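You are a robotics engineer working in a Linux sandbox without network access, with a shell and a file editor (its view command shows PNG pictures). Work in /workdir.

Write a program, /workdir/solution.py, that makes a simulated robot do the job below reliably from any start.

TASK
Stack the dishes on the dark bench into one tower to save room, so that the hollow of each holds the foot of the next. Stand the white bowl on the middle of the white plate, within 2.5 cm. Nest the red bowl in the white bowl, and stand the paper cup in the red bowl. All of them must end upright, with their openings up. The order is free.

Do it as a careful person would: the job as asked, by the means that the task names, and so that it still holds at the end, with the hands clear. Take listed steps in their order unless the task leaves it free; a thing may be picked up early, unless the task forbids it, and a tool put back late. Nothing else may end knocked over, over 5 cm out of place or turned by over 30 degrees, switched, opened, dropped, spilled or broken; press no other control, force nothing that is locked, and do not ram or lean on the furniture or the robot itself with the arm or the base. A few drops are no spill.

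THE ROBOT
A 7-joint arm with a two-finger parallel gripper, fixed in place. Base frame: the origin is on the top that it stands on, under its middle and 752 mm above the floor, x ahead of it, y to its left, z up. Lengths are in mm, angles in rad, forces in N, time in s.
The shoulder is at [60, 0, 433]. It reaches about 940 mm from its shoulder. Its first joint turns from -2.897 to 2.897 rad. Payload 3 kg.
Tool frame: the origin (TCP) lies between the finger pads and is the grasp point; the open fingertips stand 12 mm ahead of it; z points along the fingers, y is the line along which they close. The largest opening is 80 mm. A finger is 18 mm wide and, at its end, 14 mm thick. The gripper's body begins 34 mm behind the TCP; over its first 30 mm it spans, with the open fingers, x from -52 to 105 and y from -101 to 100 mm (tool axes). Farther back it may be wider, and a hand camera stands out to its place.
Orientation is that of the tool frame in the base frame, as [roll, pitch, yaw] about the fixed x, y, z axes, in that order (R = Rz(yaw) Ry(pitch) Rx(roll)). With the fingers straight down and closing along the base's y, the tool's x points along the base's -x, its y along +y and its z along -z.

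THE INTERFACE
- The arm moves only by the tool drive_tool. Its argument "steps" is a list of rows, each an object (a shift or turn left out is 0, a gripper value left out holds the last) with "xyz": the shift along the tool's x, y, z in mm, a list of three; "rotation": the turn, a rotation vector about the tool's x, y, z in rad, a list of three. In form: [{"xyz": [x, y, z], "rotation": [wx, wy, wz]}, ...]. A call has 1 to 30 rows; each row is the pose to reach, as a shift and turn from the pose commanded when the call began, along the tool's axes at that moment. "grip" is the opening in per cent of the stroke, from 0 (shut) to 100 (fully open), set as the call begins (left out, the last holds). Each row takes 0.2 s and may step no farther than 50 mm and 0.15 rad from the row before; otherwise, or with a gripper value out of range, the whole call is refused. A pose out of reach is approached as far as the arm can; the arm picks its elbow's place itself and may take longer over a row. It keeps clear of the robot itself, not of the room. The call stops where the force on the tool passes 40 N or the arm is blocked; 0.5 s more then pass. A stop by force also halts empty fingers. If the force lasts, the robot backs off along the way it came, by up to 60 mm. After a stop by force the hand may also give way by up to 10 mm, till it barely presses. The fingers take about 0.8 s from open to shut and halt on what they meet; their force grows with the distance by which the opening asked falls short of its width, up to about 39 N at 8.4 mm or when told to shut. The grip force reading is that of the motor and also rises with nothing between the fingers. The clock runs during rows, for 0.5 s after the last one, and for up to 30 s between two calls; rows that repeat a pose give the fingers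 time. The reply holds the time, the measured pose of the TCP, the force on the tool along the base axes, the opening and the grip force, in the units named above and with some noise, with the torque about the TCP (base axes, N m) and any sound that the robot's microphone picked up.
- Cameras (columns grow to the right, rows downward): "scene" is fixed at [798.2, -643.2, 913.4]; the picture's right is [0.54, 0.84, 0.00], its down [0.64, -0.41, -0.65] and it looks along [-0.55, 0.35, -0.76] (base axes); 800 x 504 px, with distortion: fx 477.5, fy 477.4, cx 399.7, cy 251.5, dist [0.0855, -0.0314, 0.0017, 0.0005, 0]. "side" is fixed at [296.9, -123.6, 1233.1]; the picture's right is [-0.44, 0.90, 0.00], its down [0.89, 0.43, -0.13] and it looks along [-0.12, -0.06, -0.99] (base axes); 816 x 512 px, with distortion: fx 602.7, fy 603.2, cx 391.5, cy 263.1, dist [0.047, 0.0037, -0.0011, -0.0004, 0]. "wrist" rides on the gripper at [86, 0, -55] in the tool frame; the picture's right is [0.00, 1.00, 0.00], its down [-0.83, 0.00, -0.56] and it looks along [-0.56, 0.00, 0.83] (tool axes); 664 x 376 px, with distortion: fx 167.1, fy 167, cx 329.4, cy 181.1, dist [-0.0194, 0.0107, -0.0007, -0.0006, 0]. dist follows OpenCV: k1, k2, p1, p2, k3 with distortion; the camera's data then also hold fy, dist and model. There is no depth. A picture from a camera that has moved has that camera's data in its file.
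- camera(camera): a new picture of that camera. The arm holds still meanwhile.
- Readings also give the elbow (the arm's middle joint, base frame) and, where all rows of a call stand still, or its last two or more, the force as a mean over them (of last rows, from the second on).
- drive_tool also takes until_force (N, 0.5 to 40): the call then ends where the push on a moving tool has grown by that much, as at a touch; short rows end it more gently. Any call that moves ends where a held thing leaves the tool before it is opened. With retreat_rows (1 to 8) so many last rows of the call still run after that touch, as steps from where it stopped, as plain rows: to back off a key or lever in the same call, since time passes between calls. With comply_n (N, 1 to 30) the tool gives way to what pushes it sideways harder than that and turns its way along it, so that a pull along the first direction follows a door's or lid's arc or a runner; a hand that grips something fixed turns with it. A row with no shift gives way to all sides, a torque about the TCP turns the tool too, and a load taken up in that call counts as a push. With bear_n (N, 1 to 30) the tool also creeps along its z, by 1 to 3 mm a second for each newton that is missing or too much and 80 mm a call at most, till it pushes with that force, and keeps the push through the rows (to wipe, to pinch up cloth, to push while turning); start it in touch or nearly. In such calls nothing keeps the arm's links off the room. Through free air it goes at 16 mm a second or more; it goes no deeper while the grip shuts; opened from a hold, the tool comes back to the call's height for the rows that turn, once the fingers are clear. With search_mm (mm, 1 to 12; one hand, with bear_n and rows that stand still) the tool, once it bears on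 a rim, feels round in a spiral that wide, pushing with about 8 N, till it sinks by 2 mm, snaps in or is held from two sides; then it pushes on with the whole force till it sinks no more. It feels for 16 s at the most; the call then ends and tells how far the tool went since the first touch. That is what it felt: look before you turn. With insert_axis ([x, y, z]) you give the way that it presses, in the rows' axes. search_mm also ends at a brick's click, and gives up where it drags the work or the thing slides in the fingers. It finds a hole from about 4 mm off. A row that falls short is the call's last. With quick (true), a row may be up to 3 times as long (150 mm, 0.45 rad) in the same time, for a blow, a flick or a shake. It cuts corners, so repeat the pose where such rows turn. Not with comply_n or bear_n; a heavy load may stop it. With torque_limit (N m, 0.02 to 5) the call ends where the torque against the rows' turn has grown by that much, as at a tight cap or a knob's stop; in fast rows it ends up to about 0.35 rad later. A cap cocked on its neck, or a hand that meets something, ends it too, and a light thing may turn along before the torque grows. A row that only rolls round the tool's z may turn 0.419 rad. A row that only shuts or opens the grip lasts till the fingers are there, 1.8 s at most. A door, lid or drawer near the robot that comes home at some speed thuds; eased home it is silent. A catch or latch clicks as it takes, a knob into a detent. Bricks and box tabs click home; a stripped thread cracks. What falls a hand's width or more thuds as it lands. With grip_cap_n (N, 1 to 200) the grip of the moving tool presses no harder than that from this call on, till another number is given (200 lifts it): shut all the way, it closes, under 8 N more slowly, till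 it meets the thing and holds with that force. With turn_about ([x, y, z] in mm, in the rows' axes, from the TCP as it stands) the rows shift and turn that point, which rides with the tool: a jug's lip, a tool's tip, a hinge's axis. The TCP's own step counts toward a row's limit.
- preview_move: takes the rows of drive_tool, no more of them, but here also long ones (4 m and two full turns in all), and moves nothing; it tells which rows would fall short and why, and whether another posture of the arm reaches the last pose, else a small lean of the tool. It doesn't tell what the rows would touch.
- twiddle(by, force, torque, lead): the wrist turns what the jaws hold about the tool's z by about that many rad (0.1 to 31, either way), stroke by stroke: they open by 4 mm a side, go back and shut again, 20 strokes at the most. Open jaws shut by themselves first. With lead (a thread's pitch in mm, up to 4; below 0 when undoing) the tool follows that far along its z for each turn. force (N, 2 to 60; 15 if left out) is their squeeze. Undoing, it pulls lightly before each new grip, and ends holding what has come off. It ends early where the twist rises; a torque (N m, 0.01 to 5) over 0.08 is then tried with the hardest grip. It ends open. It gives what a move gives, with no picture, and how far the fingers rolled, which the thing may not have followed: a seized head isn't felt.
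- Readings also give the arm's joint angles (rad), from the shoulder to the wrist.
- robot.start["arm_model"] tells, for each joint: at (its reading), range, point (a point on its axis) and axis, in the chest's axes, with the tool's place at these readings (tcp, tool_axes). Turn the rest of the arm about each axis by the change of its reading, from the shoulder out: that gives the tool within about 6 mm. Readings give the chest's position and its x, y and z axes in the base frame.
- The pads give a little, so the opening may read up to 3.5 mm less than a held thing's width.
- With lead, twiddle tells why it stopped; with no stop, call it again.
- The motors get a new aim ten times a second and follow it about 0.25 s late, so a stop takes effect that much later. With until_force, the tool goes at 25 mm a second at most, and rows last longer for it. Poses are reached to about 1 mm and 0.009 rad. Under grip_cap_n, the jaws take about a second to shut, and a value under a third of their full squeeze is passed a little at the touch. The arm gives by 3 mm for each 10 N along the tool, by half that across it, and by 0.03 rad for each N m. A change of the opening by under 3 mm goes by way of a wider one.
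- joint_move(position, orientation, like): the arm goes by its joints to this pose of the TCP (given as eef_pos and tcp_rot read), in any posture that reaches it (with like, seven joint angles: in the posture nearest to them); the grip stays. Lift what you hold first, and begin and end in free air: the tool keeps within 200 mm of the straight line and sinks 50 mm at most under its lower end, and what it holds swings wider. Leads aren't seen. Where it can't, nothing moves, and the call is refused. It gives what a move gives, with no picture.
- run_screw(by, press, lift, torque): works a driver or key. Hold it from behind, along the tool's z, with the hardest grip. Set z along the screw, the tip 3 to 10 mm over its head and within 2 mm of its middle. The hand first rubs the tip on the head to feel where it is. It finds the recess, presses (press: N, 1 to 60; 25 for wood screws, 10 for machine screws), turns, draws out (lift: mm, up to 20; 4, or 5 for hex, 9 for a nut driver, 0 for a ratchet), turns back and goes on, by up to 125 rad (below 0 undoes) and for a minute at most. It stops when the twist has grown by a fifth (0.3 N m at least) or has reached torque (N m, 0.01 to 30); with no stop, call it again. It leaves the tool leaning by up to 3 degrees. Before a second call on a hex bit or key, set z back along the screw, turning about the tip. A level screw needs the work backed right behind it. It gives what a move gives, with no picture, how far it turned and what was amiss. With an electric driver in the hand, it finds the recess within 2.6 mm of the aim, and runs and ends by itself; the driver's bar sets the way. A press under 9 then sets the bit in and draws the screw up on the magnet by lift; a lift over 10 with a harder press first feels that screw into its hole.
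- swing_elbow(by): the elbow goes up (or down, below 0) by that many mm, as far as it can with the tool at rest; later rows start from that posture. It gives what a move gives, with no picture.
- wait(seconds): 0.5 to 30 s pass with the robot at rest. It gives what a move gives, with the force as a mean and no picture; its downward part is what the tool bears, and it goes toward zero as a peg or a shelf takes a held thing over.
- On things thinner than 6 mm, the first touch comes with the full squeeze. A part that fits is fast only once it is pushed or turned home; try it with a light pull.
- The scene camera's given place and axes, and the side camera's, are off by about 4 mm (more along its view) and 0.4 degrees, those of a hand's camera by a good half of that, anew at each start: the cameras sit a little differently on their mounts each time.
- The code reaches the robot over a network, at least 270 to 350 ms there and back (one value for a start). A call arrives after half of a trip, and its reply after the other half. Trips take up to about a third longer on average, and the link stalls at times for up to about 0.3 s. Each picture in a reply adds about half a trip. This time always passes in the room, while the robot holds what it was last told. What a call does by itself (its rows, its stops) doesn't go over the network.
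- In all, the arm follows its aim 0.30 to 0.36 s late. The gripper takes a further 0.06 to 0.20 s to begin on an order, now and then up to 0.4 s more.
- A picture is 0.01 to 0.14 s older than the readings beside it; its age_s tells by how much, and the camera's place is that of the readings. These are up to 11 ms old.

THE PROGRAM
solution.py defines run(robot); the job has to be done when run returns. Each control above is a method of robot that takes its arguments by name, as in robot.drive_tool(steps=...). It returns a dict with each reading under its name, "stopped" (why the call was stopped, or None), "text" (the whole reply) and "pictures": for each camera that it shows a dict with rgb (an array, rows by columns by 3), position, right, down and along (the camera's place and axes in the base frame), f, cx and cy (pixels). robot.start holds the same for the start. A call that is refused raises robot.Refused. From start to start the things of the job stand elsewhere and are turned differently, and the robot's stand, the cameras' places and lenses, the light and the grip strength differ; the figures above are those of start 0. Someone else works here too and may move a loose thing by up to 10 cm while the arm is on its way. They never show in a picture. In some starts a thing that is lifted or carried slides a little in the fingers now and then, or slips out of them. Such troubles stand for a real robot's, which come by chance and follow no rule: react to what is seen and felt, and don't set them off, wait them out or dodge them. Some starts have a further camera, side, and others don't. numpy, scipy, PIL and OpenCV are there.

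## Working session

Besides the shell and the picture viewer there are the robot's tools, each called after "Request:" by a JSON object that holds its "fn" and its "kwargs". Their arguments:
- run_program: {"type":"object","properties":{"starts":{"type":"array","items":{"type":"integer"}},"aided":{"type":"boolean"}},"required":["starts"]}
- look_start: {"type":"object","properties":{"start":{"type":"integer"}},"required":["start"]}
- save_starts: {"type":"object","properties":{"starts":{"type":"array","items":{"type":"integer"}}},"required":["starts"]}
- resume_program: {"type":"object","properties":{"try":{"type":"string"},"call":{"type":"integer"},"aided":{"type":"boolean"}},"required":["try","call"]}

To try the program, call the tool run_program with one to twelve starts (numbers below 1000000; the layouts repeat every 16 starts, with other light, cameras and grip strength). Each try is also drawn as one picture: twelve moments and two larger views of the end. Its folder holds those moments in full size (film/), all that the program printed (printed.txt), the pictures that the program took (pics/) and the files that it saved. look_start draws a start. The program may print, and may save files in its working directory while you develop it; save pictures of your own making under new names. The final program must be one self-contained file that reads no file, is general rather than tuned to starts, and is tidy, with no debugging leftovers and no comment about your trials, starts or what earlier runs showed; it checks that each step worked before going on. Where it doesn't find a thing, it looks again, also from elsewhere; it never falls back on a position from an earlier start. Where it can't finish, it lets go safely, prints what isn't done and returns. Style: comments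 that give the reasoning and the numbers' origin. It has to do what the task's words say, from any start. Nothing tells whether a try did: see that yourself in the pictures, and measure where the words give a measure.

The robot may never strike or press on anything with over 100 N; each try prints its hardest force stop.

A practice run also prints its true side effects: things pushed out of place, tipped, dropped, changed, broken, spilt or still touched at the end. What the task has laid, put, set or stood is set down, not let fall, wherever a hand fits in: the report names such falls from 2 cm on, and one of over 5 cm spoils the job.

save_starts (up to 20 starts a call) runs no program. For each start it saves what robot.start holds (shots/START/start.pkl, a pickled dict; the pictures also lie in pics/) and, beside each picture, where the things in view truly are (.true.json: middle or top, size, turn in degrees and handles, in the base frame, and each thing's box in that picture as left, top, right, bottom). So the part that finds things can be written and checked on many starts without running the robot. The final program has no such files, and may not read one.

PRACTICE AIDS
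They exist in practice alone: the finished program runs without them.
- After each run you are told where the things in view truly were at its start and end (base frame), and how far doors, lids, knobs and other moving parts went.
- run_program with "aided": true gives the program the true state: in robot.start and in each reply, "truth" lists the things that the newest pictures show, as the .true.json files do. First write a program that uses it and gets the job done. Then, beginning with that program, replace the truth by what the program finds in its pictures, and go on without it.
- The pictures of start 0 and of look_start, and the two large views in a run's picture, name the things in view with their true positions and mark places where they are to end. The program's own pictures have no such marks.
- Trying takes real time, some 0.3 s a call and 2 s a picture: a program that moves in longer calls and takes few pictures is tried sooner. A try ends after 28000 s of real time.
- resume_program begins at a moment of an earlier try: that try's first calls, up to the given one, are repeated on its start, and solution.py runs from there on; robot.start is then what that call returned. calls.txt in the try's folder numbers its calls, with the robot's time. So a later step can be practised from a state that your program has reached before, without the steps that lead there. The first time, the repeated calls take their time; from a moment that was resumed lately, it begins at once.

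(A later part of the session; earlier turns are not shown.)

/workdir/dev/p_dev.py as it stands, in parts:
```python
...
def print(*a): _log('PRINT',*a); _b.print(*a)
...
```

```bash
cd /workdir; cat dev/p_vis.py
```

```text
# ---------------------------------------------------------------------------- seeing

RIM, NEAR_RIM, WALL, TINTED_WALL, CREASE = range(5)   # the kinds of point on an outline


def outlines(shape, feet, axes, eye, count):
    """The lines that a dish shows to an eye, for many poses at once.

    Returns points, their outward normals (square to the line of sight), their kinds, and
    whether the dish itself leaves them in view; all are indexed by pose and point.
    """
    feet, axes = feet[:, None], axes[:, None]
    eye_height = dot(eye - feet, axes)[..., None]
    toward = eye - feet - eye_height * axes
    eye_radius = np.linalg.norm(toward, axis=-1, keepdims=True) + 1e-6
    toward = toward / eye_radius
    sideways = np.cross(axes, toward)

    def grazing(height):
        # A line of sight touches the wall at the angle round the axis that has this cosine;
        # at smaller angles the outside of the wall faces the eye.
        low, high = np.maximum(height - 4, 0), np.minimum(height + 4, shape.height)
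        slope = (shape.radius_at(high) - shape.radius_at(low)) / (high - low)
        return (shape.radius_at(height) + slope * (eye_height - height)) / eye_radius, slope

    def circle(radius, height, number):
        angle = (np.arange(number)[:, None] + 0.5) * 2 * np.pi / number
        out = np.cos(angle) * toward + np.sin(angle) * sideways
        points = feet + height * axes + radius * out
        normals = unit(np.cross(np.cos(angle) * sideways - np.sin(angle) * toward, eye - points))
        return points, normals * np.sign(eye_height - height), (np.cos(angle) > grazing(height)[0])[..., 0]

    points, normals, facing = circle(shape.radius - shape.lip, shape.height - shape.lip, count)
    from_above = eye_height[..., 0] > shape.height
    near = facing & from_above
    parts = [(points + normals * shape.lip * ~near[..., None], normals,
              np.where(near, NEAR_RIM, RIM), facing | from_above)]
    if shape.height < shape.radius / 2:   # of a flat dish only the rim shows
        return parts[0]

    heights = np.linspace(0.12, 0.9, count // 4)[:, None] * shape.height
    cosine, slope = grazing(heights)
    sine = np.sqrt(np.maximum(1 - cosine ** 2, 0))
    low, high = shape.tinted or (0, 0)
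    kinds = np.where((low < heights) & (heights < high), TINTED_WALL, WALL).T.repeat(len(feet), 0)
    for side in (-1, 1):
        out = cosine * toward + side * sine * sideways
        parts.append((feet + heights * axes + shape.radius_at(heights) * out, unit(out - slope * axes),
                      kinds, sine[..., 0] > 0))

    if shape.ring:   # a bowl: its crease shows through the opening, its foot hides under it
        points, normals, facing = circle(*shape.ring, count // 2)
        share = (shape.height - shape.ring[1]) / np.maximum(eye_height - shape.ring[1], 1e-6)
        crossing = points + share * (eye - points) - feet - shape.height * axes
        parts.append((points, normals, np.full(facing.shape, CREASE),
                      dot(crossing, crossing) < (shape.radius - 4 * shape.lip) ** 2))
    else:
        points, normals, facing = circle(shape.wall[0][0], 0.0, count // 2)
        parts.append((points, -normals * np.where(eye_height > 0, -1, 1), np.full(facing.shape, WALL),
                      facing == (eye_height[..., 0] > 0)))
    return tuple(np.concatenate(part, axis=1) for part in zip(*parts))


class View:
    """One picture with its camera, and what is known to stand in its way."""

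    def __init__(self, picture, balls, on_hand):
        self.picture, self.balls, self.on_hand = picture, balls, on_hand
        self.eye = np.asarray(picture["position"], float)
        self.axes = np.array([picture[key] for key in ("right", "down", "along")], float)
        # In logarithms a difference is a contrast, whatever the light; 15 tames the dark grain.
        self.log = np.log(cv2.GaussianBlur(picture["rgb"].astype(np.float32), (0, 0), 0.7) + 15)
        # The robot and the dishes are the brightest things, so they tell what white looks like.
        grey = self.log.mean(-1)
        self.white = np.median(self.log[grey >= np.percentile(grey, 90)], axis=0)

    def project(self, points):
        """Pixel columns and rows of points, and whether they lie in the picture."""
        camera = self.picture
        x, y, z = np.moveaxis(((points - self.eye) @ self.axes.T).astype(np.float32), -1, 0)
        x, y = x / np.maximum(z, 1), y / np.maximum(z, 1)
        rows, columns = camera["rgb"].shape[:2]
        # Far outside the corners the lens formula folds back into the picture.
        seen = (z > 1) & (x * x + y * y < 0.33 * (rows ** 2 + columns ** 2) / camera["f"] ** 2)
        if self.on_hand:   # the gripper's body fills the picture from 40 degrees down
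            seen &= y < 0.84
        x, y = x * seen, y * seen
        k1, k2, p1, p2, k3 = map(float, camera.get("dist", np.zeros(5)))
        r2 = x * x + y * y
        gain = 1 + r2 * (k1 + r2 * (k2 + r2 * k3))
        u = camera["cx"] + camera["f"] * (x * gain + 2 * p1 * x * y + p2 * (r2 + 2 * x * x))
        v = camera["cy"] + camera.get("fy", camera["f"]) * (y * gain + p1 * (r2 + 2 * y * y) + 2 * p2 * x * y)
        seen &= (u > 1) & (u < columns - 2) & (v > 1) & (v < rows - 2)
        return u.astype(np.float32), v.astype(np.float32), seen

    def colours(self, points):
        """Log colours, relative to white, at a table of points, and which are in the picture."""
        u, v, seen = self.project(points)
        return cv2.remap(self.log, u, v, cv2.INTER_LINEAR) - self.white, seen

    def clear(self, points, others):
        """Which points neither the robot nor another dish hides."""
        centres, radii = self.balls[:, :3] - self.eye, self.balls[:, 3]
        distance = np.linalg.norm(points - self.eye, axis=-1, keepdims=True)
        along = unit(points - self.eye) @ centres.T
        hidden = ((dot(centres, centres) - along ** 2 < radii ** 2) & (0 < along) & (along < distance)).any(-1)
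        for other in others:
            hidden |= other.hides(points, self.eye, margin=2.5)
        return ~hidden

    def taken(self, points, others):
        """Which points are seen against another dish's rim: that edge proves nothing more."""
        taken = np.zeros(points.shape[:-1], bool)
        for other in others:
            taken |= other.off_rim(points, self.eye) < 2 + 2.5 * self.grain(other.rim)
        return taken

    def grain(self, points):
        """The length that one pixel covers at these points, but not under 0.5 mm."""
        return np.maximum((points - self.eye) @ self.axes[2] / self.picture["f"], 0.5)


def redness(colour):
    """Log ratio of red to blue: about 0 for white, over 0.5 for the red glaze and brown sleeve."""
    return colour[..., 0] - colour[..., 2]


def whiteness(colour):
    """1 for a white surface, even in shade; 0 for the dark bench and for strong colours."""
    return np.clip((colour.mean(-1) + 1.25) / 0.4, 0, 1) * np.clip((0.55 - abs(redness(colour))) / 0.2, 0, 1)


def rough_match(view, name, feet, axes, slack):
    """0..1 for each pose: does the picture show that outline, give or take the slack?"""
    scores = []
    for first in range(0, len(feet), 4000):
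        chunk = slice(first, first + 4000)
        points, normals, kinds, shown = outlines(SHAPES[name], feet[chunk], axes[chunk], view.eye, 24)
        inner, inner_seen = view.colours(points - slack * normals)
        outer, outer_seen = view.colours(points + slack * normals)
        contrast = np.abs(inner - outer).max(-1)
        step = contrast / (contrast + 0.2) * np.where(inner[..., 0] > outer[..., 0], 1.0, 0.6)
        tint = np.clip((redness(inner) - redness(outer)) / 0.4, 0, 1)
        value = np.where(kinds == TINTED_WALL, np.maximum(tint, 0.4 * step), step * whiteness(inner))
        value = np.where(kinds == CREASE, 0.5 * whiteness(inner) * whiteness(outer), value)
        weight = shown * np.where((kinds == NEAR_RIM) & (name != RED), 0.3, 1.0)
        seen = inner_seen & outer_seen
        # What lies outside the picture counts half against a pose.
        scores.append((value * weight * seen).sum(1) / (weight * (0.5 + 0.5 * seen)).sum(1))
    return np.concatenate(scores)


def find_edges(view, dish, others, reach):
    """Look along the normal of each visible outline point for the line that belongs to it.

    Returns the points, normals and kinds, how far out each line lies, how plain it is (0..1),
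    and the share of the outline that is in view.
    """
    points, normals, kinds, shown = dish.outline(view.eye, 72)
    keep = shown & view.project(points)[2] & view.clear(points, others) & ~view.taken(points, others)
    if keep.sum() < 12:
        return None
    points, normals, kinds = points[keep], normals[keep], kinds[keep]
    grain = view.grain(points)[:, None]
    reach = np.maximum(reach, 2.5 * grain)
    steps = int(np.ceil((reach / grain).max() * 2)) + 5
    offsets = np.arange(-steps, steps + 1) * grain / 2
    samples = points[:, None] + offsets[..., None] * normals[:, None]
    colour, seen = view.colours(samples)
    grey = colour.mean(-1)
    edge = np.abs(colour[:, 7:-3] - colour[:, 3:-7]).max(-1)
    crease = 3 * (np.minimum(grey[:, 10:], grey[:, :-10]) - grey[:, 5:-5])
    offsets = offsets[:, 5:-5]
    response = np.where(kinds[:, None] == CREASE, crease, edge) * (seen[:, 10:] & seen[:, :-10])
    response = np.maximum(response, 0) * (abs(offsets) <= reach) * ~view.taken(samples[:, 5:-5], others)
    best = (response * np.exp(-(offsets / reach) ** 2)).argmax(1)[:, None]
    strength = np.take_along_axis(response, best, 1)[:, 0]
    return (points, normals, kinds, np.take_along_axis(offsets, best, 1)[:, 0],
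            strength ** 2 / (strength ** 2 + 0.07 ** 2), keep.sum() / shown.sum())


def fit(view, dish, others, free, reach=8.0):
    """Pull a dish's outline onto the picture's edges. Unless free, it only slides level."""
    unknowns = 6 if free else 2
    for reach in reach * np.array([1, 0.7, 0.5, 0.35, 0.25]):
        edges = find_edges(view, dish, others, reach)
        if edges is None:
            return replace(dish, match=0.0)
        points, normals, kinds, offsets, plain, _ = edges
        # Inner lines are soft, so they are trusted less than the outline proper.
        sigma = np.hypot(0.6 * view.grain(points), np.where((kinds == NEAR_RIM) | (kinds == CREASE), 1.5, 0.7))
        # A turn is counted as the shift it causes 50 mm out, so that all unknowns are lengths.
        slopes = np.hstack([normals, np.cross(points - dish.middle, normals) / 50])[:, :unknowns]
        change = np.zeros(6)
        for _ in range(4):
            miss = offsets - slopes @ change[:unknowns]
            weight = plain / (sigma ** 2 + (miss * sigma / np.maximum(sigma, reach / 4)) ** 2)
            change[:unknowns] = np.linalg.solve(slopes.T * weight @ slopes + 0.1 * np.eye(unknowns),
                                                slopes.T * weight @ offsets)
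        dish = dish.moved(change[:3], turn(change[3:] / 50))
    return replace(dish, match=outline_match(view, dish, others) * colour_match(view, dish, others))


def outline_match(view, dish, others):
    """The share of the visible outline that lies on an edge."""
    edges = find_edges(view, dish, others, 6.0)
    if edges is None:
        return 0.0
    points, _, kinds, offsets, plain, in_view = edges
    soft = (kinds == NEAR_RIM) | (kinds == CREASE)
    tolerance = np.hypot(view.grain(points), np.where(soft, 2.5, 1.5))
    on_edge = plain * np.exp(-(offsets / tolerance) ** 4)
    return np.average(on_edge, weights=np.where(soft, 0.4, 1.0)) * min(1.0, in_view / 0.4)


def colour_match(view, dish, others):
    """1 if the dish is white inside, and tinted just where it should be."""
    shape = dish.shape
    inner, _ = dish.surface(np.linspace(0.5, 0.9, 4) * shape.height, inset=6.0)
    colour, seen = view.colours(inner)
    seen &= view.clear(inner, others) & ~dish.hides(inner, view.eye)
    white, neutral = 1.0, 0.0
    if seen.sum() >= 8:
        white, neutral = min(1.0, 0.1 + whiteness(colour[seen]).mean() / 0.8), np.median(redness(colour[seen]))

    right_tint = 0.9   # where the tint can't be seen
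    if dish.name == PLATE:
        right_tint = 1.0
    elif dish.name == CUP:
        outer, out = dish.surface(np.linspace(*shape.tinted, 12)[1:-1])
        colour, seen = view.colours(outer)
        seen &= view.clear(outer, others) & (dot(out, unit(view.eye - outer)) > 0.2)
        if seen.sum() >= 8:
            right_tint = np.interp(np.percentile(redness(colour[seen]), 80) - neutral, [0.05, 0.15], [0.5, 1])
    else:
        # From above, a thin red line on the rim is all that tells the two bowls apart.
        points, normals, kinds, shown = dish.outline(view.eye, 48)
        rim = shown & (kinds <= NEAR_RIM) & view.project(points)[2] & view.clear(points, others)
        if rim.sum() >= 8:
            across = np.linspace(-2, 2, 9) * np.maximum(view.grain(points[rim]), 1)[:, None]
            colour, _ = view.colours(points[rim, None] + across[..., None] * normals[rim, None])
            red_over_green = np.percentile((colour[..., 0] - colour[..., 1]).max(1), 75)
            right_tint = np.interp(red_over_green, [0.08, 0.16], [0.3, 1] if dish.name == RED else [1, 0.3])
    return white * right_tint


def guesses(view, name, feet, axes, slack, count=5):
    """Of many poses, the few most promising ones that differ from each other."""
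    axes = np.broadcast_to(axes, feet.shape)
    rims = feet + axes * SHAPES[name].height
    in_picture = view.project(rims)[2]
    feet, axes, rims = feet[in_picture], axes[in_picture], rims[in_picture]
    if not len(feet):
        return []
    scores = rough_match(view, name, feet, axes, slack)
    found = []
    while len(found) < count and scores.max() > 0.1:
        best = scores.argmax()
        found.append(Dish(name, feet[best], axes[best]))
        alike = np.linalg.norm(feet - feet[best], axis=1) + np.linalg.norm(rims - rims[best], axis=1) < 5 * slack
        scores[alike] = 0
    return found


def best_of(dishes):
    return max(filter(None, dishes), key=lambda dish: dish.match, default=None)


def level_grid(centre, span, step):
    """Points at the centre's height, within the span of it."""
    ticks = np.arange(-span, span + 1, step)
    grid = np.stack(np.meshgrid(ticks, ticks, [0.0]), -1).reshape(-1, 3)
    return centre + grid[np.linalg.norm(grid, axis=1) <= span]


def fallen_poses(dish):
    """Feet and axes of a dish that came down near its last place, also on others and leaning."""
    leans = [lean * np.array([np.cos(angle), np.sin(angle), 0]) for lean, count in ((0, 1), (0.25, 6), (0.5, 12))
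             for angle in np.arange(count) * 2 * np.pi / count]
    feet = np.vstack([level_grid(dish.foot * [1, 1, 0] + height * UP, 150, 7) for height in (5, 30)])
    return feet.repeat(len(leans), 0), np.tile(turn(leans) @ UP, (len(feet), 1))
```

```bash
cd /workdir; sed -n 1,330p dev/p_job.py
```

```text
# ---------------------------------------------------------------------------- planning

SWINGS = np.arange(-1.8, 3.41, 0.2)   # the last joint's range, less a margin
# Corners of the gripper's body and of its camera, in the tool frame.
HAND = np.array([(x, y, z) for x in (-32, 32) for y in (-101, -50, 0, 50, 101) for z in (-34, -95)]
                + [(x, y, z) for x in (-52, 70, 105) for y in (-25, 25) for z in (-34, -80)], float)


@dataclass(frozen=True)
class Obstacle:
    """An upright box with rounded corners."""
    centre: np.ndarray
    radius: float
    top: float
    half_size: tuple = (0, 0)

    @classmethod
    def round(cls, dish):
        shape, sine = dish.shape, np.sin(dish.tilt)
        return cls(dish.middle, shape.radius + sine * shape.height / 3, max(dish.rim[2], dish.foot[2]) + sine * shape.radius)

    def gap(self, points):
        """The level distance to points."""
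        outside = np.maximum(abs(points[..., :2] - self.centre[:2]) - self.half_size, 0)
        return np.maximum(np.linalg.norm(outside, axis=-1) - self.radius, 0)

    def distance(self, points):
        return np.hypot(self.gap(points), np.maximum(points[..., 2] - self.top, 0))


# The robot's own stand, with the arm's column and the camera post on it, sized from the pictures.
STAND = Obstacle(np.array([-22.5, 40]), 0, 100, (172.5, 170))
FIXTURES = (STAND, Obstacle(COLUMN, 85, np.inf), Obstacle(np.array([-160, 165]), 40, np.inf))


def seat_height(name, under):
    """The height of a dish's foot on another: on its floor or, bowl in bowl, on its wall."""
    return under.foot[2] + (5.0 if under.name == PLATE else 8.0 if name == CUP else 25.0)


def pinch_poses(dish, side, pitch, swings, under=None):
    """Tool poses that pinch a dish's rim; the side tells which finger is the inner one.

    The fingers lean like the wall, may be pitched along it, and go as deep as their pads still
    lie flat on it. In a nest they go less deep: their tips, 15 mm on, must clear the lower rim.
    """
    shape = dish.shape
    depth, lean = (20.0, 0.13) if dish.name == CUP else (18.0, 0.3)
    square = righting(dish.axis).T @ downward(bearing(dish.foot) + swings)
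    out = -side * square[..., 1]
    if under:
        depth = np.clip((dish.rim + shape.radius * out - under.rim)[..., 2:] - 15, 8, depth)
    places = dish.rim - depth * dish.axis + (shape.radius_at(shape.height - depth) - 0.7) * out
    return places, square @ turn([-side * lean, 0, 0]) @ turn([0, pitch, 0])


def awkwardness(kinematics, places, axes, rise, obstacles):
    """0 for tool poses that, also when raised, the arm reaches freely with 40 mm round the hand."""
    cost = 0
    for lifted in (places, places + rise * UP):
        hand = lifted[:, None] + HAND @ np.swapaxes(axes, 1, 2)
        room = np.min([hand[..., 2], *(obstacle.distance(hand) for obstacle in (*FIXTURES, *obstacles))], axis=(0, 2))
        cost = cost + kinematics.solve(lifted, axes)[1] + 10 * np.maximum(1 - room / 40, 0) ** 2
    return cost


# ---------------------------------------------------------------------------- keeping track

SURE = 0.75      # a match that nothing else in the room comes up to
LIKELY = 0.5     # enough for a dish close to the wrist camera, near where it is expected
FAINT = 0.35     # enough where it was stood: white on white, much of an outline doesn't show
UPRIGHT = 0.14   # 8 degrees; the tilt of a half-hidden dish is only measured to about 6


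class Setback(Exception):
    """A step that didn't work out. The hand is made safe and the job is taken up again."""


class Bench:
    """What is known about the dishes."""

    def __init__(self):
        self.dishes = {}          # where each dish was last seen
        self.lost = set(TOWER)    # those that have to be searched for
        self.tower = [PLATE]      # those that were seen to stand right, from the bottom up

    def others(self, *names):
        return [dish for name, dish in self.dishes.items() if name not in names and name not in self.lost]

    def obstacles(self, *names):
        return [Obstacle.round(dish) for dish in self.others(*names)]

    def under(self, dish):
        """The dish that this one rests on, if its foot (25 mm round its middle) is over one."""
        lower = [other for other in self.others(dish.name)
                 if (other.name == PLATE or other.foot[2] < dish.foot[2] - 2)
                 and apart(other.foot, dish.foot) < other.shape.radius + 25]
        return max(lower, key=lambda other: other.foot[2], default=None)

    def seat(self, name):
        """The dish as it should stand on the one before it."""
        under = self.dishes[TOWER[TOWER.index(name) - 1]]
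        return Dish(name, np.append(under.foot[:2], seat_height(name, under)))

    def seated(self, dish):
        """Half of the task's 25 mm is allowed for the white bowl; the rest is for measuring.

        A hollow centres what stands in it, so the top dish also vouches for those that it covers.
        """
        centred = apart(dish.foot, self.dishes[PLATE].foot) < {WHITE: 12.5, RED: 17, CUP: 21}[dish.name]
        return centred and np.linalg.norm(dish.foot - self.seat(dish.name).foot) < 18 and dish.tilt < UPRIGHT

    def record(self, dish):
        if dish.name == PLATE and PLATE in self.dishes:   # the tower goes with its plate
            for name in self.tower[1:]:
                self.dishes[name] = self.dishes[name].moved(dish.foot - self.dishes[PLATE].foot)
        self.dishes[dish.name] = dish
        self.lost.discard(dish.name)

    def refine(self, view, guess):
        """Fit a guess. On another dish it is taken as standing upright, unless it plainly leans."""
        name, others, under = guess.name, self.others(guess.name), self.under(guess)
        dish = fit(view, guess, others, free=name != PLATE)
        if not -15 < dish.foot[2] < 80:   # under the bench, or higher than the other dishes could hold it
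            dish = replace(guess, match=0.0)
        if not under:
            return dish
        upright = fit(view, Dish(name, np.append(guess.foot[:2], seat_height(name, under))), others, free=False)
        return dish if dish.match > upright.match + (0.1 if dish.tilt > UPRIGHT else 0.3) else upright

    def measure(self, view, name):
        """A dish in the wrist camera: at its last place, or moved by 10 cm, or fallen near it."""
        last = self.dishes[name]
        dish = self.refine(view, last)
        if dish.match < (LIKELY if name in self.tower[1:] else SURE):
            moved = guesses(view, name, level_grid(last.foot, 130, 5), last.axis, 4.0)
            dish = best_of([dish, *(self.refine(view, guess) for guess in moved)])
        if dish.match < (FAINT if name in self.tower else SURE) and name != PLATE:
            fallen = guesses(view, name, *fallen_poses(last), 5.0)
            dish = best_of([dish, *(self.refine(view, guess) for guess in fallen)])
        return dish

    def find(self, view, name):
        dish = self.measure(view, name)
        stayed = name in self.tower[1:] and apart(dish.foot, self.dishes[name].foot) < 10
        if dish.match < (FAINT if stayed else LIKELY):
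            self.lost.add(name)
            raise Setback(f"the {name} isn't where it was")
        self.record(dish)
        return dish

    def check_tower(self, view):
        """Measure the plate and the top dish, and strike that off if it doesn't stand right."""
        self.find(view, PLATE)
        top = self.tower[-1]
        try:
            if top != PLATE and not self.seated(self.find(view, top)):
                raise Setback(f"the {top} doesn't stand right")
        except Setback:
            self.tower.pop()
            raise

    def search(self, views, name):
        """The best match on the whole bench, as far as the arm reaches."""
        feet = level_grid(COLUMN, 1020, 8)
        feet = feet[(STAND.gap(feet) > 0) & (abs(bearing(feet)) < 2.2)]
        best = None
        for view in sorted(views, key=lambda view: view.on_hand != (name in self.dishes)):
            if view.on_hand and name in self.dishes:
                best = best_of([best, self.measure(view, name)])
            if not best or best.match < 0.85:
                found = [fit(view, guess, self.others(name), False, 9.0) for guess in guesses(view, name, feet, UP, 6.0)]
                best = best_of([best, *found])
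        return best


# ---------------------------------------------------------------------------- the job

OPEN, AJAR = 60, 30   # per cent; ajar, the inner finger is free and the outer one not far out
CRUISE = 210.0        # at this height the empty hand passes 50 mm over the whole tower
HEADROOM = 35.0       # under a carried dish, which may sag by 20 mm in the fingers
LOOKOUTS = (-1.0, 0.0, 1.0)   # bearings from which the arm hides different things
ROUNDS = 24           # three moves would do; the rest is for setbacks


class Job:
    def __init__(self, robot):
        self.arm, self.bench = Arm(robot), Bench()
        self.held = None      # the dish in the fingers, in the tool frame
        self.stood = set()    # the dishes that the hand has set down on the tower
        self.vacated = []     # places on the bench from which a dish was lifted
        self.tried = []       # (name, side, pitch, swing) of the approaches so far

    # -- looking

    def survey(self):
        """Search for the lost dishes, from new places while one is missing; are all found?"""
        bench, best = self.bench, {}
        lookouts = sorted(LOOKOUTS, key=lambda lookout: abs(lookout - bearing(self.arm.place)))
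        for lookout in (None, *lookouts):
            if not bench.lost:
                break
            if lookout is not None:   # at 450 mm the hand is over the tallest thing about, the pot
                self.travel(COLUMN + [380 * np.cos(lookout), 380 * np.sin(lookout), 450], downward(lookout))
            views = [self.arm.view(camera) for camera in self.arm.cameras]
            for name in sorted(bench.lost, key=TOWER.index):
                best[name] = best_of([best.get(name), bench.search(views, name)])
                if best[name] and best[name].match >= SURE:
                    bench.record(best[name])
        for name in sorted(bench.lost, key=TOWER.index):
            if best[name] and best[name].match >= LIKELY:   # it gets a close look before it is touched
                bench.record(best[name])
        return not bench.lost

    def inspect(self, name):
        """Measure a dish from close by."""
        dish = self.bench.find(self.arm.view("wrist"), name)
        if dish.tilt < 0.055 and abs(dish.foot[2]) < 12 and not self.bench.under(dish):
            # It stands on the bench, at height 0: the height measured is the camera's error.
            self.arm.eye_error += dish.foot[2] * UP
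            dish = dish.moved(-dish.foot[2] * UP)
            self.bench.record(dish)
        return dish

    # -- the dish in the fingers

    def hold(self, dish):
        self.held = replace(dish, foot=(dish.foot - self.arm.place) @ self.arm.axes, axis=dish.axis @ self.arm.axes)
        self.bench.dishes[dish.name] = dish

    def in_hand(self):
        """The held dish in the base frame, provided that the fingers still have it."""
        dish = replace(self.held, foot=self.arm.place + self.arm.axes @ self.held.foot, axis=self.arm.axes @ self.held.axis)
        self.bench.dishes[dish.name] = dish
        if self.arm.opening < 0.8:   # the thinnest wall, the cup's, keeps them over 2 mm apart
            self.held = None
            self.bench.dishes[dish.name] = Dish(dish.name, dish.foot * [1, 1, 0])
            self.bench.lost.add(dish.name)
            raise Setback(f"the {dish.name} slipped out of the fingers")
        return dish

    def measure_held(self, view):
        """A dish may slide along the fingers and pivot between the pads."""
        dish, tool, place = self.in_hand(), self.arm.axes, self.arm.place
        found = fit(view, dish, [], True)
        if found.match < SURE:
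            angles = np.linspace(-0.54, 0.54, 19)
            slide, roll, pitch = (a.ravel() for a in np.meshgrid(np.arange(-6, 19, 3), angles, angles))
            spins = turn(np.outer(roll, tool[:, 0]) + np.outer(pitch, tool[:, 1]))
            feet = place + spins @ (dish.foot - place) + np.outer(slide, tool[:, 2])
            slid = guesses(view, dish.name, feet, spins @ dish.axis, 3.0)
            found = best_of([found, *(fit(view, guess, [], True, 4.5) for guess in slid)])
        if found.match < LIKELY:
            raise Setback(f"the {dish.name} can't be made out in the fingers")
        self.hold(found)

    # -- moves

    def expect_free(self):
        if self.arm.stopped:
            raise Setback(f"a move ended early ({self.arm.stopped})")

    def travel(self, place, axes):
        """Move the empty hand, 350 mm wide of the robot's column: up early and down late."""
        start = self.arm.place
        path = route(start, place, 350)
        ramps = np.minimum(start[2] + apart(path, start), place[2] + apart(path, place))
        path[:, 2] = np.clip(ramps, CRUISE, max(CRUISE, start[2], place[2]))
        self.arm.sweep(path, self.arm.turning(path, axes), place, 42, grip=OPEN)
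        self.expect_free()
        self.arm.raise_elbow()

    def choose_pinch(self, dish, goal):
        """The side, pitch and swing that leave most room at both ends, with little turning."""
        kinematics, obstacles = self.arm.kinematics, self.bench.obstacles(dish.name)
        choices = []
        # A pitch of 0.3 moves the wrist by 60 mm, which helps very near the column and far out.
        for side, pitch in product((1, -1), (0.0, 0.3, -0.3)):
            places, axes = pinch_poses(dish.steadied(), side, pitch, SWINGS, self.bench.under(dish))
            cost = awkwardness(kinematics, places, axes, 60, obstacles) + 5 * abs(pitch)
            cost -= 0.05 * places[:, 2]   # a leaning dish has most room under its high side
            onward = awkwardness(kinematics, *pinch_poses(goal, side, pitch, SWINGS), 80, obstacles)
            cost += (onward + 0.3 * abs(SWINGS[:, None] - SWINGS)).min(1)
            cost += 0.1 * abs(SWINGS - swing_and_lean(self.arm.place, self.arm.axes)[0])
            for swing in (swing for *which, _, swing in self.tried if which == [dish.name, side]):
                cost += 0.5 * np.exp(-((SWINGS - swing) / 0.6) ** 2)   # a new try gets a new view
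            choices.append((cost.min(), side, pitch, SWINGS[cost.argmin()]))
        return min(choices)[1:]

    def approach(self, name, goal):
        """Bring the open fingers over a dish's rim; returns the tool pose of the pinch."""
        def pose(dish):
            return pinch_poses(dish.steadied(), *choice, self.bench.under(dish))

        for _ in range(4):
            expected = self.bench.dishes[name]
            choice = self.choose_pinch(expected, goal)
            self.tried.append((name, *choice))
            place, axes = pose(expected)
            self.travel(place - 110 * axes[:, 2], axes)
            # From 110 mm the camera sees wherever the dish may have been moved to. The last
            # look is from 50 mm, with the fingertips still 18 mm over the rim.
            dish = self.inspect(name)
            if np.linalg.norm(dish.rim - expected.rim) > 30 or abs(dish.tilt - expected.tilt) > UPRIGHT:
                continue
            place, axes = pose(dish)
            self.arm.line(place - 50 * axes[:, 2], axes)
            self.expect_free()
            if np.linalg.norm(self.inspect(name).rim - dish.rim) < 10:
                return pose(self.bench.dishes[name])
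        raise Setback(f"the {name} doesn't keep still")

    def pinch(self, name, place, axes):
        self.stood.discard(name)
        self.arm.line(place, axes, step=10, until_force=5)
        if np.linalg.norm(self.arm.place - place) > 8:
            raise Setback(f"a finger met something at the {name}")
        self.arm.grip(0)
        if not 0.8 < self.arm.opening < 16:   # a bowl's curved wall keeps the pads 12 mm apart
            self.arm.grip(OPEN)
            raise Setback(f"the fingers missed the wall of the {name}")
        dish = self.bench.dishes[name].steadied()
        if not self.bench.under(dish):
            self.vacated.append(dish.foot * [1, 1, 0])
        self.hold(dish)

    def carry(self, goal):
        """Bring the held dish upright over its goal, and no higher than need be: it might slip."""
```

```bash
cd /workdir; sed -n 331,700p dev/p_job.py; cat dev/p_dev.py dev/x_drop.py
```

```text
        dish, arm = self.in_hand(), self.arm
        obstacles = self.bench.obstacles(dish.name)
        level = righting(dish.steadied().axis) @ arm.axes
        swing = swing_and_lean(dish.foot, arm.axes)[0]
        axes = turn(np.outer(SWINGS - swing_and_lean(goal.foot, level)[0], UP)) @ level
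        cost = awkwardness(arm.kinematics, goal.foot - axes @ self.held.foot, axes, 80, obstacles)
        path = route(dish.foot, goal.foot, 280)
        tools = arm.turning(path, axes[np.argmin(cost + 0.3 * abs(SWINGS - swing))])
        wall = (dish.surface(np.linspace(0, dish.shape.height, 4))[0].reshape(-1, 3) - arm.place) @ arm.axes
        load = np.vstack([wall, HAND]) @ np.swapaxes(tools, 1, 2)
        places = (path - tools @ self.held.foot) * [1, 1, 0]
        heights = (10 + HEADROOM - load[..., 2]).max(1)
        # A dish may have been seen only from afar, so it gets a wider berth than the stand.
        for obstacle, berth in [(STAND, 15), *((obstacle, 40) for obstacle in obstacles)]:
            near = obstacle.gap(places[:, None] + load) < berth
            heights = np.maximum(heights, ((obstacle.top + HEADROOM - load[..., 2]) * near).max(1))
        places[:, 2] = (heights - apart(places[:, None], places)).max(1)   # on 45 degree ramps
        arm.sweep(places, tools, places[-1], 35)
        self.in_hand()
        self.expect_free()

    def lower(self, goal):
        """Line the held dish up with its goal and let it down till it touches; is it there?"""
        dish, arm = self.in_hand(), self.arm
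        axes = righting(dish.steadied().axis) @ arm.axes
        place = goal.foot - axes @ self.held.foot
        arm.line(place + (dish.foot[2] - goal.foot[2]) * UP, axes)
        # A stop takes 0.3 s, so the last stretch goes at 10 mm/s. 2 N is just over the noise.
        arm.line(place + 18 * UP, axes, step=5, until_force=3)
        if not arm.stopped:
            arm.line(place - 15 * UP, axes, step=2, until_force=2)
        # The outer finger meets the white rim when the red bowl has about 10 mm to go.
        return self.in_hand().foot[2] < goal.foot[2] + 16

    def release(self):
        self.held = None
        self.arm.grip(AJAR)
        self.withdraw()

    def withdraw(self):
        """Draw the fingers off a rim the way that they point, then rise."""
        self.arm.line(self.arm.place - 45 * self.arm.axes[:, 2], step=15)
        self.arm.line(self.arm.place + 50 * UP, grip=OPEN)

    # -- steps

    def stack(self, name):
        bench = self.bench
        place, axes = self.approach(name, bench.seat(name))
        if name in self.stood and bench.seated(bench.dishes[name]):   # seen from nearer, it is right after all
            bench.tower.append(name)
            return self.withdraw()
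        self.pinch(name, place, axes)
        for _ in range(4):
            self.carry(bench.seat(name))
            view = self.arm.view("wrist")
            self.measure_held(view)
            bench.check_tower(view)
            if apart(self.in_hand().foot, bench.seat(name).foot) < 35 and self.lower(bench.seat(name)):
                self.release()
                self.stood.add(name)
                bench.record(bench.seat(name))
                bench.tower.append(name)
                return bench.check_tower(self.arm.view("wrist"))
        raise Setback(f"the {name} doesn't go down into its place")

    def free_place(self, name):
        """The dish standing on the roomiest of the places that the bench is known to have."""
        obstacles = (STAND, *self.bench.obstacles(name))
        return Dish(name, max(self.vacated, key=lambda spot: min(obstacle.gap(spot) for obstacle in obstacles)))

    def let_go(self):
        """Leave nothing in the fingers: a held dish is stood on a free place of the bench."""
        if self.held:
            goal = self.free_place(self.held.name)
            with suppress(Setback, self.arm.robot.Refused):
                self.carry(goal)
                with suppress(Setback):
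                    self.measure_held(self.arm.view("wrist"))
                if self.held and self.lower(goal):
                    return self.release()
        if self.held:   # wherever the hand got to, the dish is let go only where it is borne
            self.arm.line(self.arm.place - (self.bench.dishes[self.held.name].foot[2] + 15) * UP, step=2, until_force=2)
            self.bench.lost.add(self.held.name)
        if self.arm.opening < 16:
            self.release()
        elif self.arm.place[2] < CRUISE - 50:
            self.withdraw()

    def advance(self):
        """Stack the next dish, after clearing away what lies out of turn on it or on the tower."""
        bench = self.bench
        name = TOWER[len(bench.tower)]
        in_the_way = [dish for dish in bench.others(name, *bench.tower) if bench.under(dish)]
        if not in_the_way or not self.vacated:
            return self.stack(name)
        top = max(in_the_way, key=lambda dish: dish.foot[2]).name
        self.pinch(top, *self.approach(top, self.free_place(top)))
        self.let_go()

    def build(self):
        """Returns whether the tower was seen complete with the hand clear of it."""
        for _ in range(ROUNDS):
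            try:
                if not self.survey():
                    print("Nowhere to be seen:", ", ".join(sorted(self.bench.lost)))
                    return False
                if len(self.bench.tower) == len(TOWER):
                    self.arm.line(self.arm.place + 50 * UP)
                    self.bench.check_tower(self.arm.view("wrist"))
                    return True
                self.advance()
            except (Setback, self.arm.robot.Refused) as setback:
                print(f"Setback: {setback}.")
                self.let_go()
        return False


def run(robot):
    job = Job(robot)
    if job.build():
        print("Done: plate, white bowl, red bowl and paper cup stand in one tower.")
    else:
        print("Not done: not stacked or not confirmed:", ", ".join(TOWER[min(len(job.bench.tower), 3):]))


# ======================= dev logging (not part of the final program)
import pickle as _pk, builtins as _b
_L=open('log.txt','w'); _PICS=[]; _T={}
_TN={'white bowl':'basting bowl','red bowl':'dip bowl','paper cup':'paper cup','plate':'serving plate'}
def _log(*a): _b.print(*a,file=_L,flush=True)
def print(*a): _log('PRINT',*a); _b.print(*a)
def _d(d):
    if d is None: return 'None'
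    t=_T.get(_TN[d.name]); e='' if t is None else ' err %s tt %s'%((d.middle-t['centre']).round(1).tolist(),t['tilt'])
    return '%s foot %s tilt %.1f m %.2f%s'%(d.name,d.foot.round(1).tolist(),np.degrees(d.tilt),d.match,e)
import sys as _s
_note=Arm.note
def note(self,r):
    _note(self,r); self.n=getattr(self,'n',-1)+1
    f=_s._getframe(1); st=[]
    while f and len(st)<6 and f.f_code.co_name not in('build','run'): st.append(f.f_code.co_name); f=f.f_back
    _log(self.n,'.'.join(x for x in st[::-1] if x not in('follow','line','sweep','stack')),r['clock'],r['eef_pos'],'F',r.get('mean force',r['wrist_force']),'T',r['wrist_torque'],'w',r['width'],r['grasp_force'],np.round(self.joints,2).tolist(),(r['stopped'] or '')[:70],[x for x in r['text'].split('\n') if 'sound' in x or 'hear' in x or 'short' in x] or '')
Arm.note=note
class _R:
    def __init__(s,r):
        s.r=r; s.Refused=r.Refused; s.start=dict(r.start); s.drive_tool=r.drive_tool; s.joint_move=r.joint_move; s.wait=r.wait
        for o in r.start.get('truth') or []: _T[o['name']]=o
    def camera(s,camera):
        r=s.r.camera(camera=camera); a=s.job.arm; a.n+=1
        for o in r.get('truth') or []: _T[o['name']]=o
        _PICS.append(dict(n=a.n,tag='%d %s'%(a.n,_s._getframe(2).f_code.co_name),cam=camera,pic=r['pictures'][camera],truth=dict(_T),p=a.place,R=a.axes,q=a.joints,width=a.opening,dishes={k:(d.foot,d.axis) for k,d in s.job.bench.dishes.items()},tower=list(s.job.bench.tower),lost=set(s.job.bench.lost),held=s.job.held and (s.job.held.name,s.job.held.foot,s.job.held.axis)))
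        _log(a.n,'PIC',camera); return r
_rec=Bench.record
def record(self,d): _log('   SEE',_d(d)); _rec(self,d)
Bench.record=record
_hold=Job.hold
def hold(self,d): _log('   HOLD',_d(d), '' if self.held is None else 'shift %s'%((d.foot-self.arm.place)@self.arm.axes-self.held.foot).round(1)); _hold(self,d)
Job.hold=hold
_low=Job.lower
def lower(self,g): r=_low(self,g); _log('   TOUCH dz %.1f'%(self.bench.dishes[g.name].foot[2]-g.foot[2]),r); return r
Job.lower=lower
_best=best_of
def best_of(ds):
    ds=list(ds); r=_best(ds); _log('   best',_d(r),[round(float(d.match),2) for d in ds if d]); return r
_run=run; _init=Job.__init__
def init(self,r): r.job=self; _init(self,r)
Job.__init__=init
def run(robot):
    try: _run(_R(robot))
    finally: _pk.dump(_PICS,open('log.pkl','wb'))

_carry=Job.carry; _DROPPED=set()
def carry(self,goal):
    a=self.arm; name=goal.name
    if name in _DROPPED: return _carry(self,goal)
    _DROPPED.add(name)
    rng=np.random.default_rng(int(abs(a.robot.start['eef_pos'][0]*10))+TOWER.index(name)); short=rng.choice([0,12,25,45,70,100])
    fol=a.follow
    def follow(P,A,**o):
        del a.follow
        d=apart(P,P[-1]); k=int(np.argmax(d<=short)); P=P.copy()
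        if k and short: f=(short-d[k])/(d[k-1]-d[k]); P[k]=P[k]+f*(P[k-1]-P[k])
        fol(P[:k+1],A[:k+1]); print('DROP',name,short); a.grip(40); a.grip(0)
    a.follow=follow
    return _carry(self,goal)
Job.carry=carry
```

```bash
cd /workdir; grep -l "slipped out" runs/0{08,09,11,12,13,14,15,16}*/log.txt; echo; grep -h "HOLD.*shift" runs/01[56]*/log.txt | awk '{print}' | sed 's/.*HOLD//' | awk -F'shift' '{print $2, $1}' | python3 -c "
import sys,re
for l in sys.stdin:
    v=[float(x) for x in re.findall(r'-?\d+\.\d*',l)[:3]]
    if max(map(abs,v))>4: print(l.strip()[:170])
"; cat dev/summ.py
```

```text
runs/009_start39/log.txt
runs/009_start45/log.txt
runs/009_start47/log.txt

[ 4.4  1.5 -0.7]  white bowl foot [328.2, 191.4, 57.8] tilt 1.5 m 0.70 err [-2.7, 0.5, 0.8] tt 1
[ 4.8 -1.1 -1.3]  red bowl foot [333.7, 188.7, 106.0] tilt 0.8 m 0.86 err [0.4, -4.8, 1.0] tt 0
[ 3.5 -5.   1. ]  paper cup foot [342.8, 189.7, 127.6] tilt 1.0 m 0.71 err [3.3, -3.1, -2.4] tt 1
[ 1.6 -4.5  1.1]  paper cup foot [325.7, 79.6, 127.7] tilt 3.2 m 0.75 err [0.9, 3.1, -1.3] tt 3
[-20.8  31.2  10.4]  white bowl foot [516.5, 131.9, 41.6] tilt 28.5 m 0.75 err [-2.7, -1.1, -0.5] tt 29
[ 4.1 -2.   0.3]  red bowl foot [615.5, 99.6, 105.3] tilt 1.9 m 0.83 err [-2.8, 0.6, 0.3] tt 2
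[ 4.4  1.8 -1.1]  red bowl foot [270.4, -24.3, 108.2] tilt 1.9 m 0.80 err [2.6, 3.4, 1.2] tt 2
[-4.4 -4.2  1.8]  paper cup foot [314.8, 179.0, 129.8] tilt 1.5 m 0.81 err [-4.6, 5.4, -2.2] tt 1
[-1.8 -4.4  2.2]  paper cup foot [236.4, -246.3, 126.4] tilt 0.9 m 0.76 err [1.6, -0.9, -2.6] tt 1
[ 5.3 -0.1  0.1]  red bowl foot [533.7, 285.3, 107.6] tilt 2.9 m 0.76 err [2.4, -2.8, 0.5] tt 1
[ 3.9 -5.8 11.4]  white bowl foot [106.6, -310.7, 43.8] tilt 2.9 m 0.79 err [-1.0, -3.8, 0.7] tt 3
[ 3.3 -2.3  6.9]  red bowl foot [95.7, -316.2, 99.5] tilt 1.1 m 0.89 err [1.1, -3.0, 0.5] tt 1
[ 5.  -2.1  2.1]  white bowl foot [426.6, 25.2, 56.5] tilt 3.9 m 0.70 err [-6.3, -1.1, -0.6] tt 3
[ 6.7 -2.6 -1.2]  red bowl foot [429.5, 26.1, 109.2] tilt 0.7 m 0.88 err [-3.9, -5.7, 1.2] tt 0
[ 5.9 -3.1  1. ]  paper cup foot [438.7, 22.0, 131.7] tilt 1.7 m 0.76 err [-1.0, -5.5, -1.4] tt 1
[-4.4 -2.   0.1]  paper cup foot [321.4, 80.5, 130.9] tilt 2.0 m 0.82 err [0.7, 1.7, -2.2] tt 0
[ 2.  -5.1  1.4]  paper cup foot [229.0, -251.2, 130.2] tilt 1.5 m 0.82 err [2.6, -2.8, -1.8] tt 1
[-18.1  -6.5   5.7]  paper cup foot [268.6, -10.9, 130.5] tilt 9.5 m 0.83 err [2.0, 2.0, -1.3] tt 10
import sys,re,glob
for d in sorted(sum([glob.glob(a) for a in sys.argv[1:]],[])):
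    out=[]
    for l in open(d+'/log.txt'):
        if 'out of reach' in l or 'blocked' in l: out.append('<<'+l.split()[1]+' '+l[l.find('out of reach')+46:][:70].strip()+'>>')
        if l.startswith('PRINT'): out.append('!'+l[6:70].strip()) if 'Done' not in l else 0
        elif 'TOUCH' in l: out.append('dz'+l.split()[2])
        elif 'HOLD' in l and 'shift' in l:
            m=re.search(r'tilt (\S+) m (\S+).*shift \[(.*)\]',l); sh=[float(x) for x in m[3].split()]
            out.append('h%s'%m[2]+(' SLID %s t%s'%(sh,m[1]) if max(map(abs,sh))>6 else ''))
        elif 'SEE' in l:
            m=re.search(r'SEE (.*) foot.*tilt (\S+) m (\S+)(?: err \[(.*)\] tt (\S+))?',l)
            e=[abs(float(x)) for x in m[4].split(',')] if m[4] else [0]
            if m[3]=='0.00': continue
            if float(m[3])<0.55 or max(e)>14 or float(m[2])>5: out.append('[%s m%s t%s e%.0f]'%(m[1],m[3],m[2],max(e)))
        elif re.match(r'\d+ \S*(pinch.grip|carry)',l): out.append(('| w' if 'grip' in l else '')+re.search(r' w (\S+)',l)[1])
    print(d.split('/')[-1],' '.join(out))grep: runs/014*/log.txt: No such file or directory
```

```bash
cd /workdir; grep -n -i "reach\|short" runs/017_start202/log.txt | head -14 | cut -c1-420; echo; grep -n -i "reach\|short" runs/017_start203/log.txt | head -6 | cut -c1-420; echo;  grep -n -i "reach\|short" runs/017_start201/log.txt | head -6 | cut -c1-420
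```

```text
159:82 advance.approach.travel 176.6 [268.1, 75.4, 268.2] F [-1.2, -0.4, -0.3] T [0.02, 0.03, 0.02] w 48.0 0.0 [1.4, -1.03, -1.04, 3.03, -1.06, 1.45, -1.0]  ["out of reach, approached as far as the arm can: row 9 (row 9: the arm would meet the robot's body; short by 11.0 mm and 0.07 rad)"]
164:85 advance.approach 180.3 [268.1, 75.5, 268.2] F [0.3, 1.0, -0.2] T [-0.04, -0.02, 0.0] w 48.0 0.0 [1.41, -1.04, -1.05, 3.03, -1.07, 1.46, -1.0]  ["out of reach, approached as far as the arm can: row 1 (row 1: the arm would meet the robot's body; short by 17.0 mm and 0.087 rad)"]
168:87 advance.approach.travel 184.7 [261.9, 92.3, 268.0] F [-0.7, -0.2, 0.6] T [0.0, 0.01, 0.02] w 48.0 0.0 [1.54, -1.0, -1.03, 3.03, -1.09, 1.49, -1.19]  ["out of reach, approached as far as the arm can: row 5 (row 5: the arm would meet the robot's body; short by 4.0 mm and 0.035 rad)"]
171:89 advance.approach 186.9 [262.0, 92.5, 267.9] F [0.0, 0.0, -0.4] T [0.0, -0.03, -0.02] w 48.0 0.1 [1.54, -1.0, -1.03, 3.03, -1.09, 1.48, -1.19]  ["out of reach, approached as far as the arm can: row 1 (row 1: the arm would meet the robot's body; short by 25.0 mm and 0.105 rad)"]
174:91 advance.pinch 188.8 [262.0, 92.5, 267.9] F [-0.9, -0.3, 0.4] T [0.02, -0.02, 0.02] w 48.0 0.1 [1.54, -1.0, -1.03, 3.03, -1.09, 1.48, -1.19]  ["out of reach, approached as far as the arm can: row 1 (row 1: the arm would meet the robot's body; short by 10.0 mm and 0.035 rad)"]
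176:92 advance.approach.travel 191.4 [261.3, 94.4, 267.9] F [1.1, -0.6, 0.1] T [-0.02, 0.02, -0.01] w 48.0 0.0 [1.56, -1.0, -1.03, 3.03, -1.09, 1.49, -1.22]  ["out of reach, approached as far as the arm can: row 2 (row 2: the arm would meet the robot's body; short by 8.0 mm and 0.07 rad)"]
180:95 advance.approach 194.6 [261.2, 94.4, 268.0] F [-0.1, -0.2, -0.6] T [0.0, 0.0, 0.01] w 48.0 0.0 [1.55, -0.98, -1.02, 3.03, -1.08, 1.47, -1.22]  ["out of reach, approached as far as the arm can: row 1 (row 1: the arm would meet the robot's body; short by 26.0 mm and 0.087 rad)"]
183:97 advance.pinch 196.6 [261.2, 94.4, 268.0] F [0.5, -0.8, 1.1] T [0.01, 0.02, 0.0] w 48.0 0.0 [1.55, -0.98, -1.02, 3.03, -1.08, 1.47, -1.22]  ["out of reach, approached as far as the arm can: row 1 (row 1: the arm would meet the robot's body; short by 9.0 mm and 0.035 rad)"]
185:98 advance.approach.travel 198.6 [261.2, 94.3, 267.9] F [-0.1, -0.1, -0.7] T [-0.01, -0.03, -0.01] w 48.0 0.1 [1.56, -0.99, -1.03, 3.03, -1.09, 1.48, -1.22]  ["out of reach, approached as far as the arm can: row 1 (row 1: the arm would meet the robot's body; short by 5.0 mm and 0.035 rad)"]
189:101 advance.approach 201.8 [261.2, 94.4, 268.0] F [0.5, 0.1, -0.2] T [0.01, 0.04, 0.03] w 48.0 0.1 [1.55, -0.98, -1.02, 3.03, -1.08, 1.47, -1.22]  ["out of reach, approached as far as the arm can: row 1 (row 1: the arm would meet the robot's body; short by 24.0 mm and 0.087 rad)"]
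192:103 advance.pinch 203.7 [261.2, 94.4, 268.0] F [-0.3, 0.7, -0.2] T [0.03, -0.01, -0.02] w 48.0 0.0 [1.55, -0.98, -1.02, 3.03, -1.08, 1.47, -1.22]  ["out of reach, approached as far as the arm can: row 1 (row 1: the arm would meet the robot's body; short by 9.0 mm and 0.035 rad)"]
194:104 advance.approach.travel 205.8 [261.3, 94.3, 268.0] F [0.2, 0.1, 0.6] T [-0.02, -0.02, -0.05] w 48.0 0.0 [1.56, -1.0, -1.03, 3.03, -1.09, 1.48, -1.22]  ["out of reach, approached as far as the arm can: row 1 (row 1: the arm would meet the robot's body; short by 4.0 mm and 0.035 rad)"]
198:107 advance.approach 209.0 [261.2, 94.4, 268.0] F [0.7, -0.3, -0.6] T [0.01, 0.02, 0.01] w 48.0 0.1 [1.55, -0.98, -1.02, 3.03, -1.08, 1.47, -1.22]  ["out of reach, approached as far as the arm can: row 1 (row 1: the arm would meet the robot's body; short by 24.0 mm and 0.087 rad)"]
201:109 advance.pinch 211.0 [261.2, 94.4, 268.0] F [0.4, -0.1, 0.2] T [0.0, 0.0, 0.0] w 48.0 0.0 [1.55, -0.98, -1.02, 3.03, -1.08, 1.47, -1.22]  ["out of reach, approached as far as the arm can: row 1 (row 1: the arm would meet the robot's body; short by 10.0 mm and 0.035 rad)"]

55:23 survey.travel 47.8 [319.4, 239.9, 267.8] F [0.2, 0.2, -0.3] T [-0.02, 0.0, 0.03] w 48.0 0.2 [2.86, 0.73, -1.79, 2.84, 0.78, 0.67, -1.37]  ["out of reach, approached as far as the arm can: row 7 (row 7: the arm would meet the robot's body; short by 16.0 mm and 0.087 rad)"]

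366:170 advance.let_go.carry.carry 410.1 [223.4, -181.5, 196.9] F [-0.2, -0.4, -0.1] T [0.03, 0.04, 0.01] w 4.4 34.9 [0.85, -0.6, -1.46, 2.98, 1.7, -0.57, -3.63]  ['out of reach, approached as far as the arm can: row 16 (row 16: joint 6, 7 at its end (1 is at the shoulder); short by 7.0 mm and 0.035 rad)']
369:173 advance.let_go.release.withdraw 417.2 [220.4, -179.5, 200.1] F [-0.3, 0.5, 0.1] T [-0.01, -0.04, -0.01] w 24.4 0.2 [0.82, -0.6, -1.42, 2.98, 1.74, -0.57, -3.66]  ['out of reach, approached as far as the arm can: row 3 (row 3: joint 6, 7 at its end (1 is at the shoulder); short by 8.0 mm and 0.0 rad)']
370:174 advance.let_go.release.withdraw 419.3 [220.7, -179.2, 202.0] F [-0.8, -0.4, -0.6] T [0.0, 0.05, -0.02] w 48.6 0.0 [0.81, -0.6, -1.41, 2.98, 1.74, -0.57, -3.65]  ['out of reach, approached as far as the arm can: row 1 (row 1: joint 6, 7 at its end (1 is at the shoulder); short by 23.0 mm and 0.0 rad)']
381:178 survey.travel 425.0 [221.0, -178.1, 205.1] F [0.0, 0.0, -0.3] T [0.01, 0.04, 0.01] w 48.6 0.1 [0.79, -0.6, -1.38, 2.99, 1.75, -0.58, -3.64]  ['out of reach, approached as far as the arm can: row 1 (row 1: joint 6, 7 at its end (1 is at the shoulder); short by 5.0 mm and 0.0 rad)']
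393:183 survey.travel 432.6 [228.5, -178.5, 210.9] F [-0.1, -0.3, -0.2] T [0.0, 0.01, 0.0] w 48.6 0.1 [0.8, -0.58, -1.35, 2.96, 1.8, -0.57, -3.65]  ['out of reach, approached as far as the arm can: row 2 (row 2: joint 6, 7 at its end (1 is at the shoulder); short by 28.0 mm and 0.035 rad)']
404:187 survey.travel 438.8 [234.3, -179.0, 214.2] F [0.3, -0.1, 0.4] T [0.0, -0.02, -0.01] w 48.6 0.0 [0.81, -0.58, -1.34, 2.96, 1.81, -0.58, -3.64]  ['out of reach, approached as far as the arm can: row 1 (row 1: joint 6, 7 at its end (1 is at the shoulder); short by 9.0 mm and 0.0 rad)']
```

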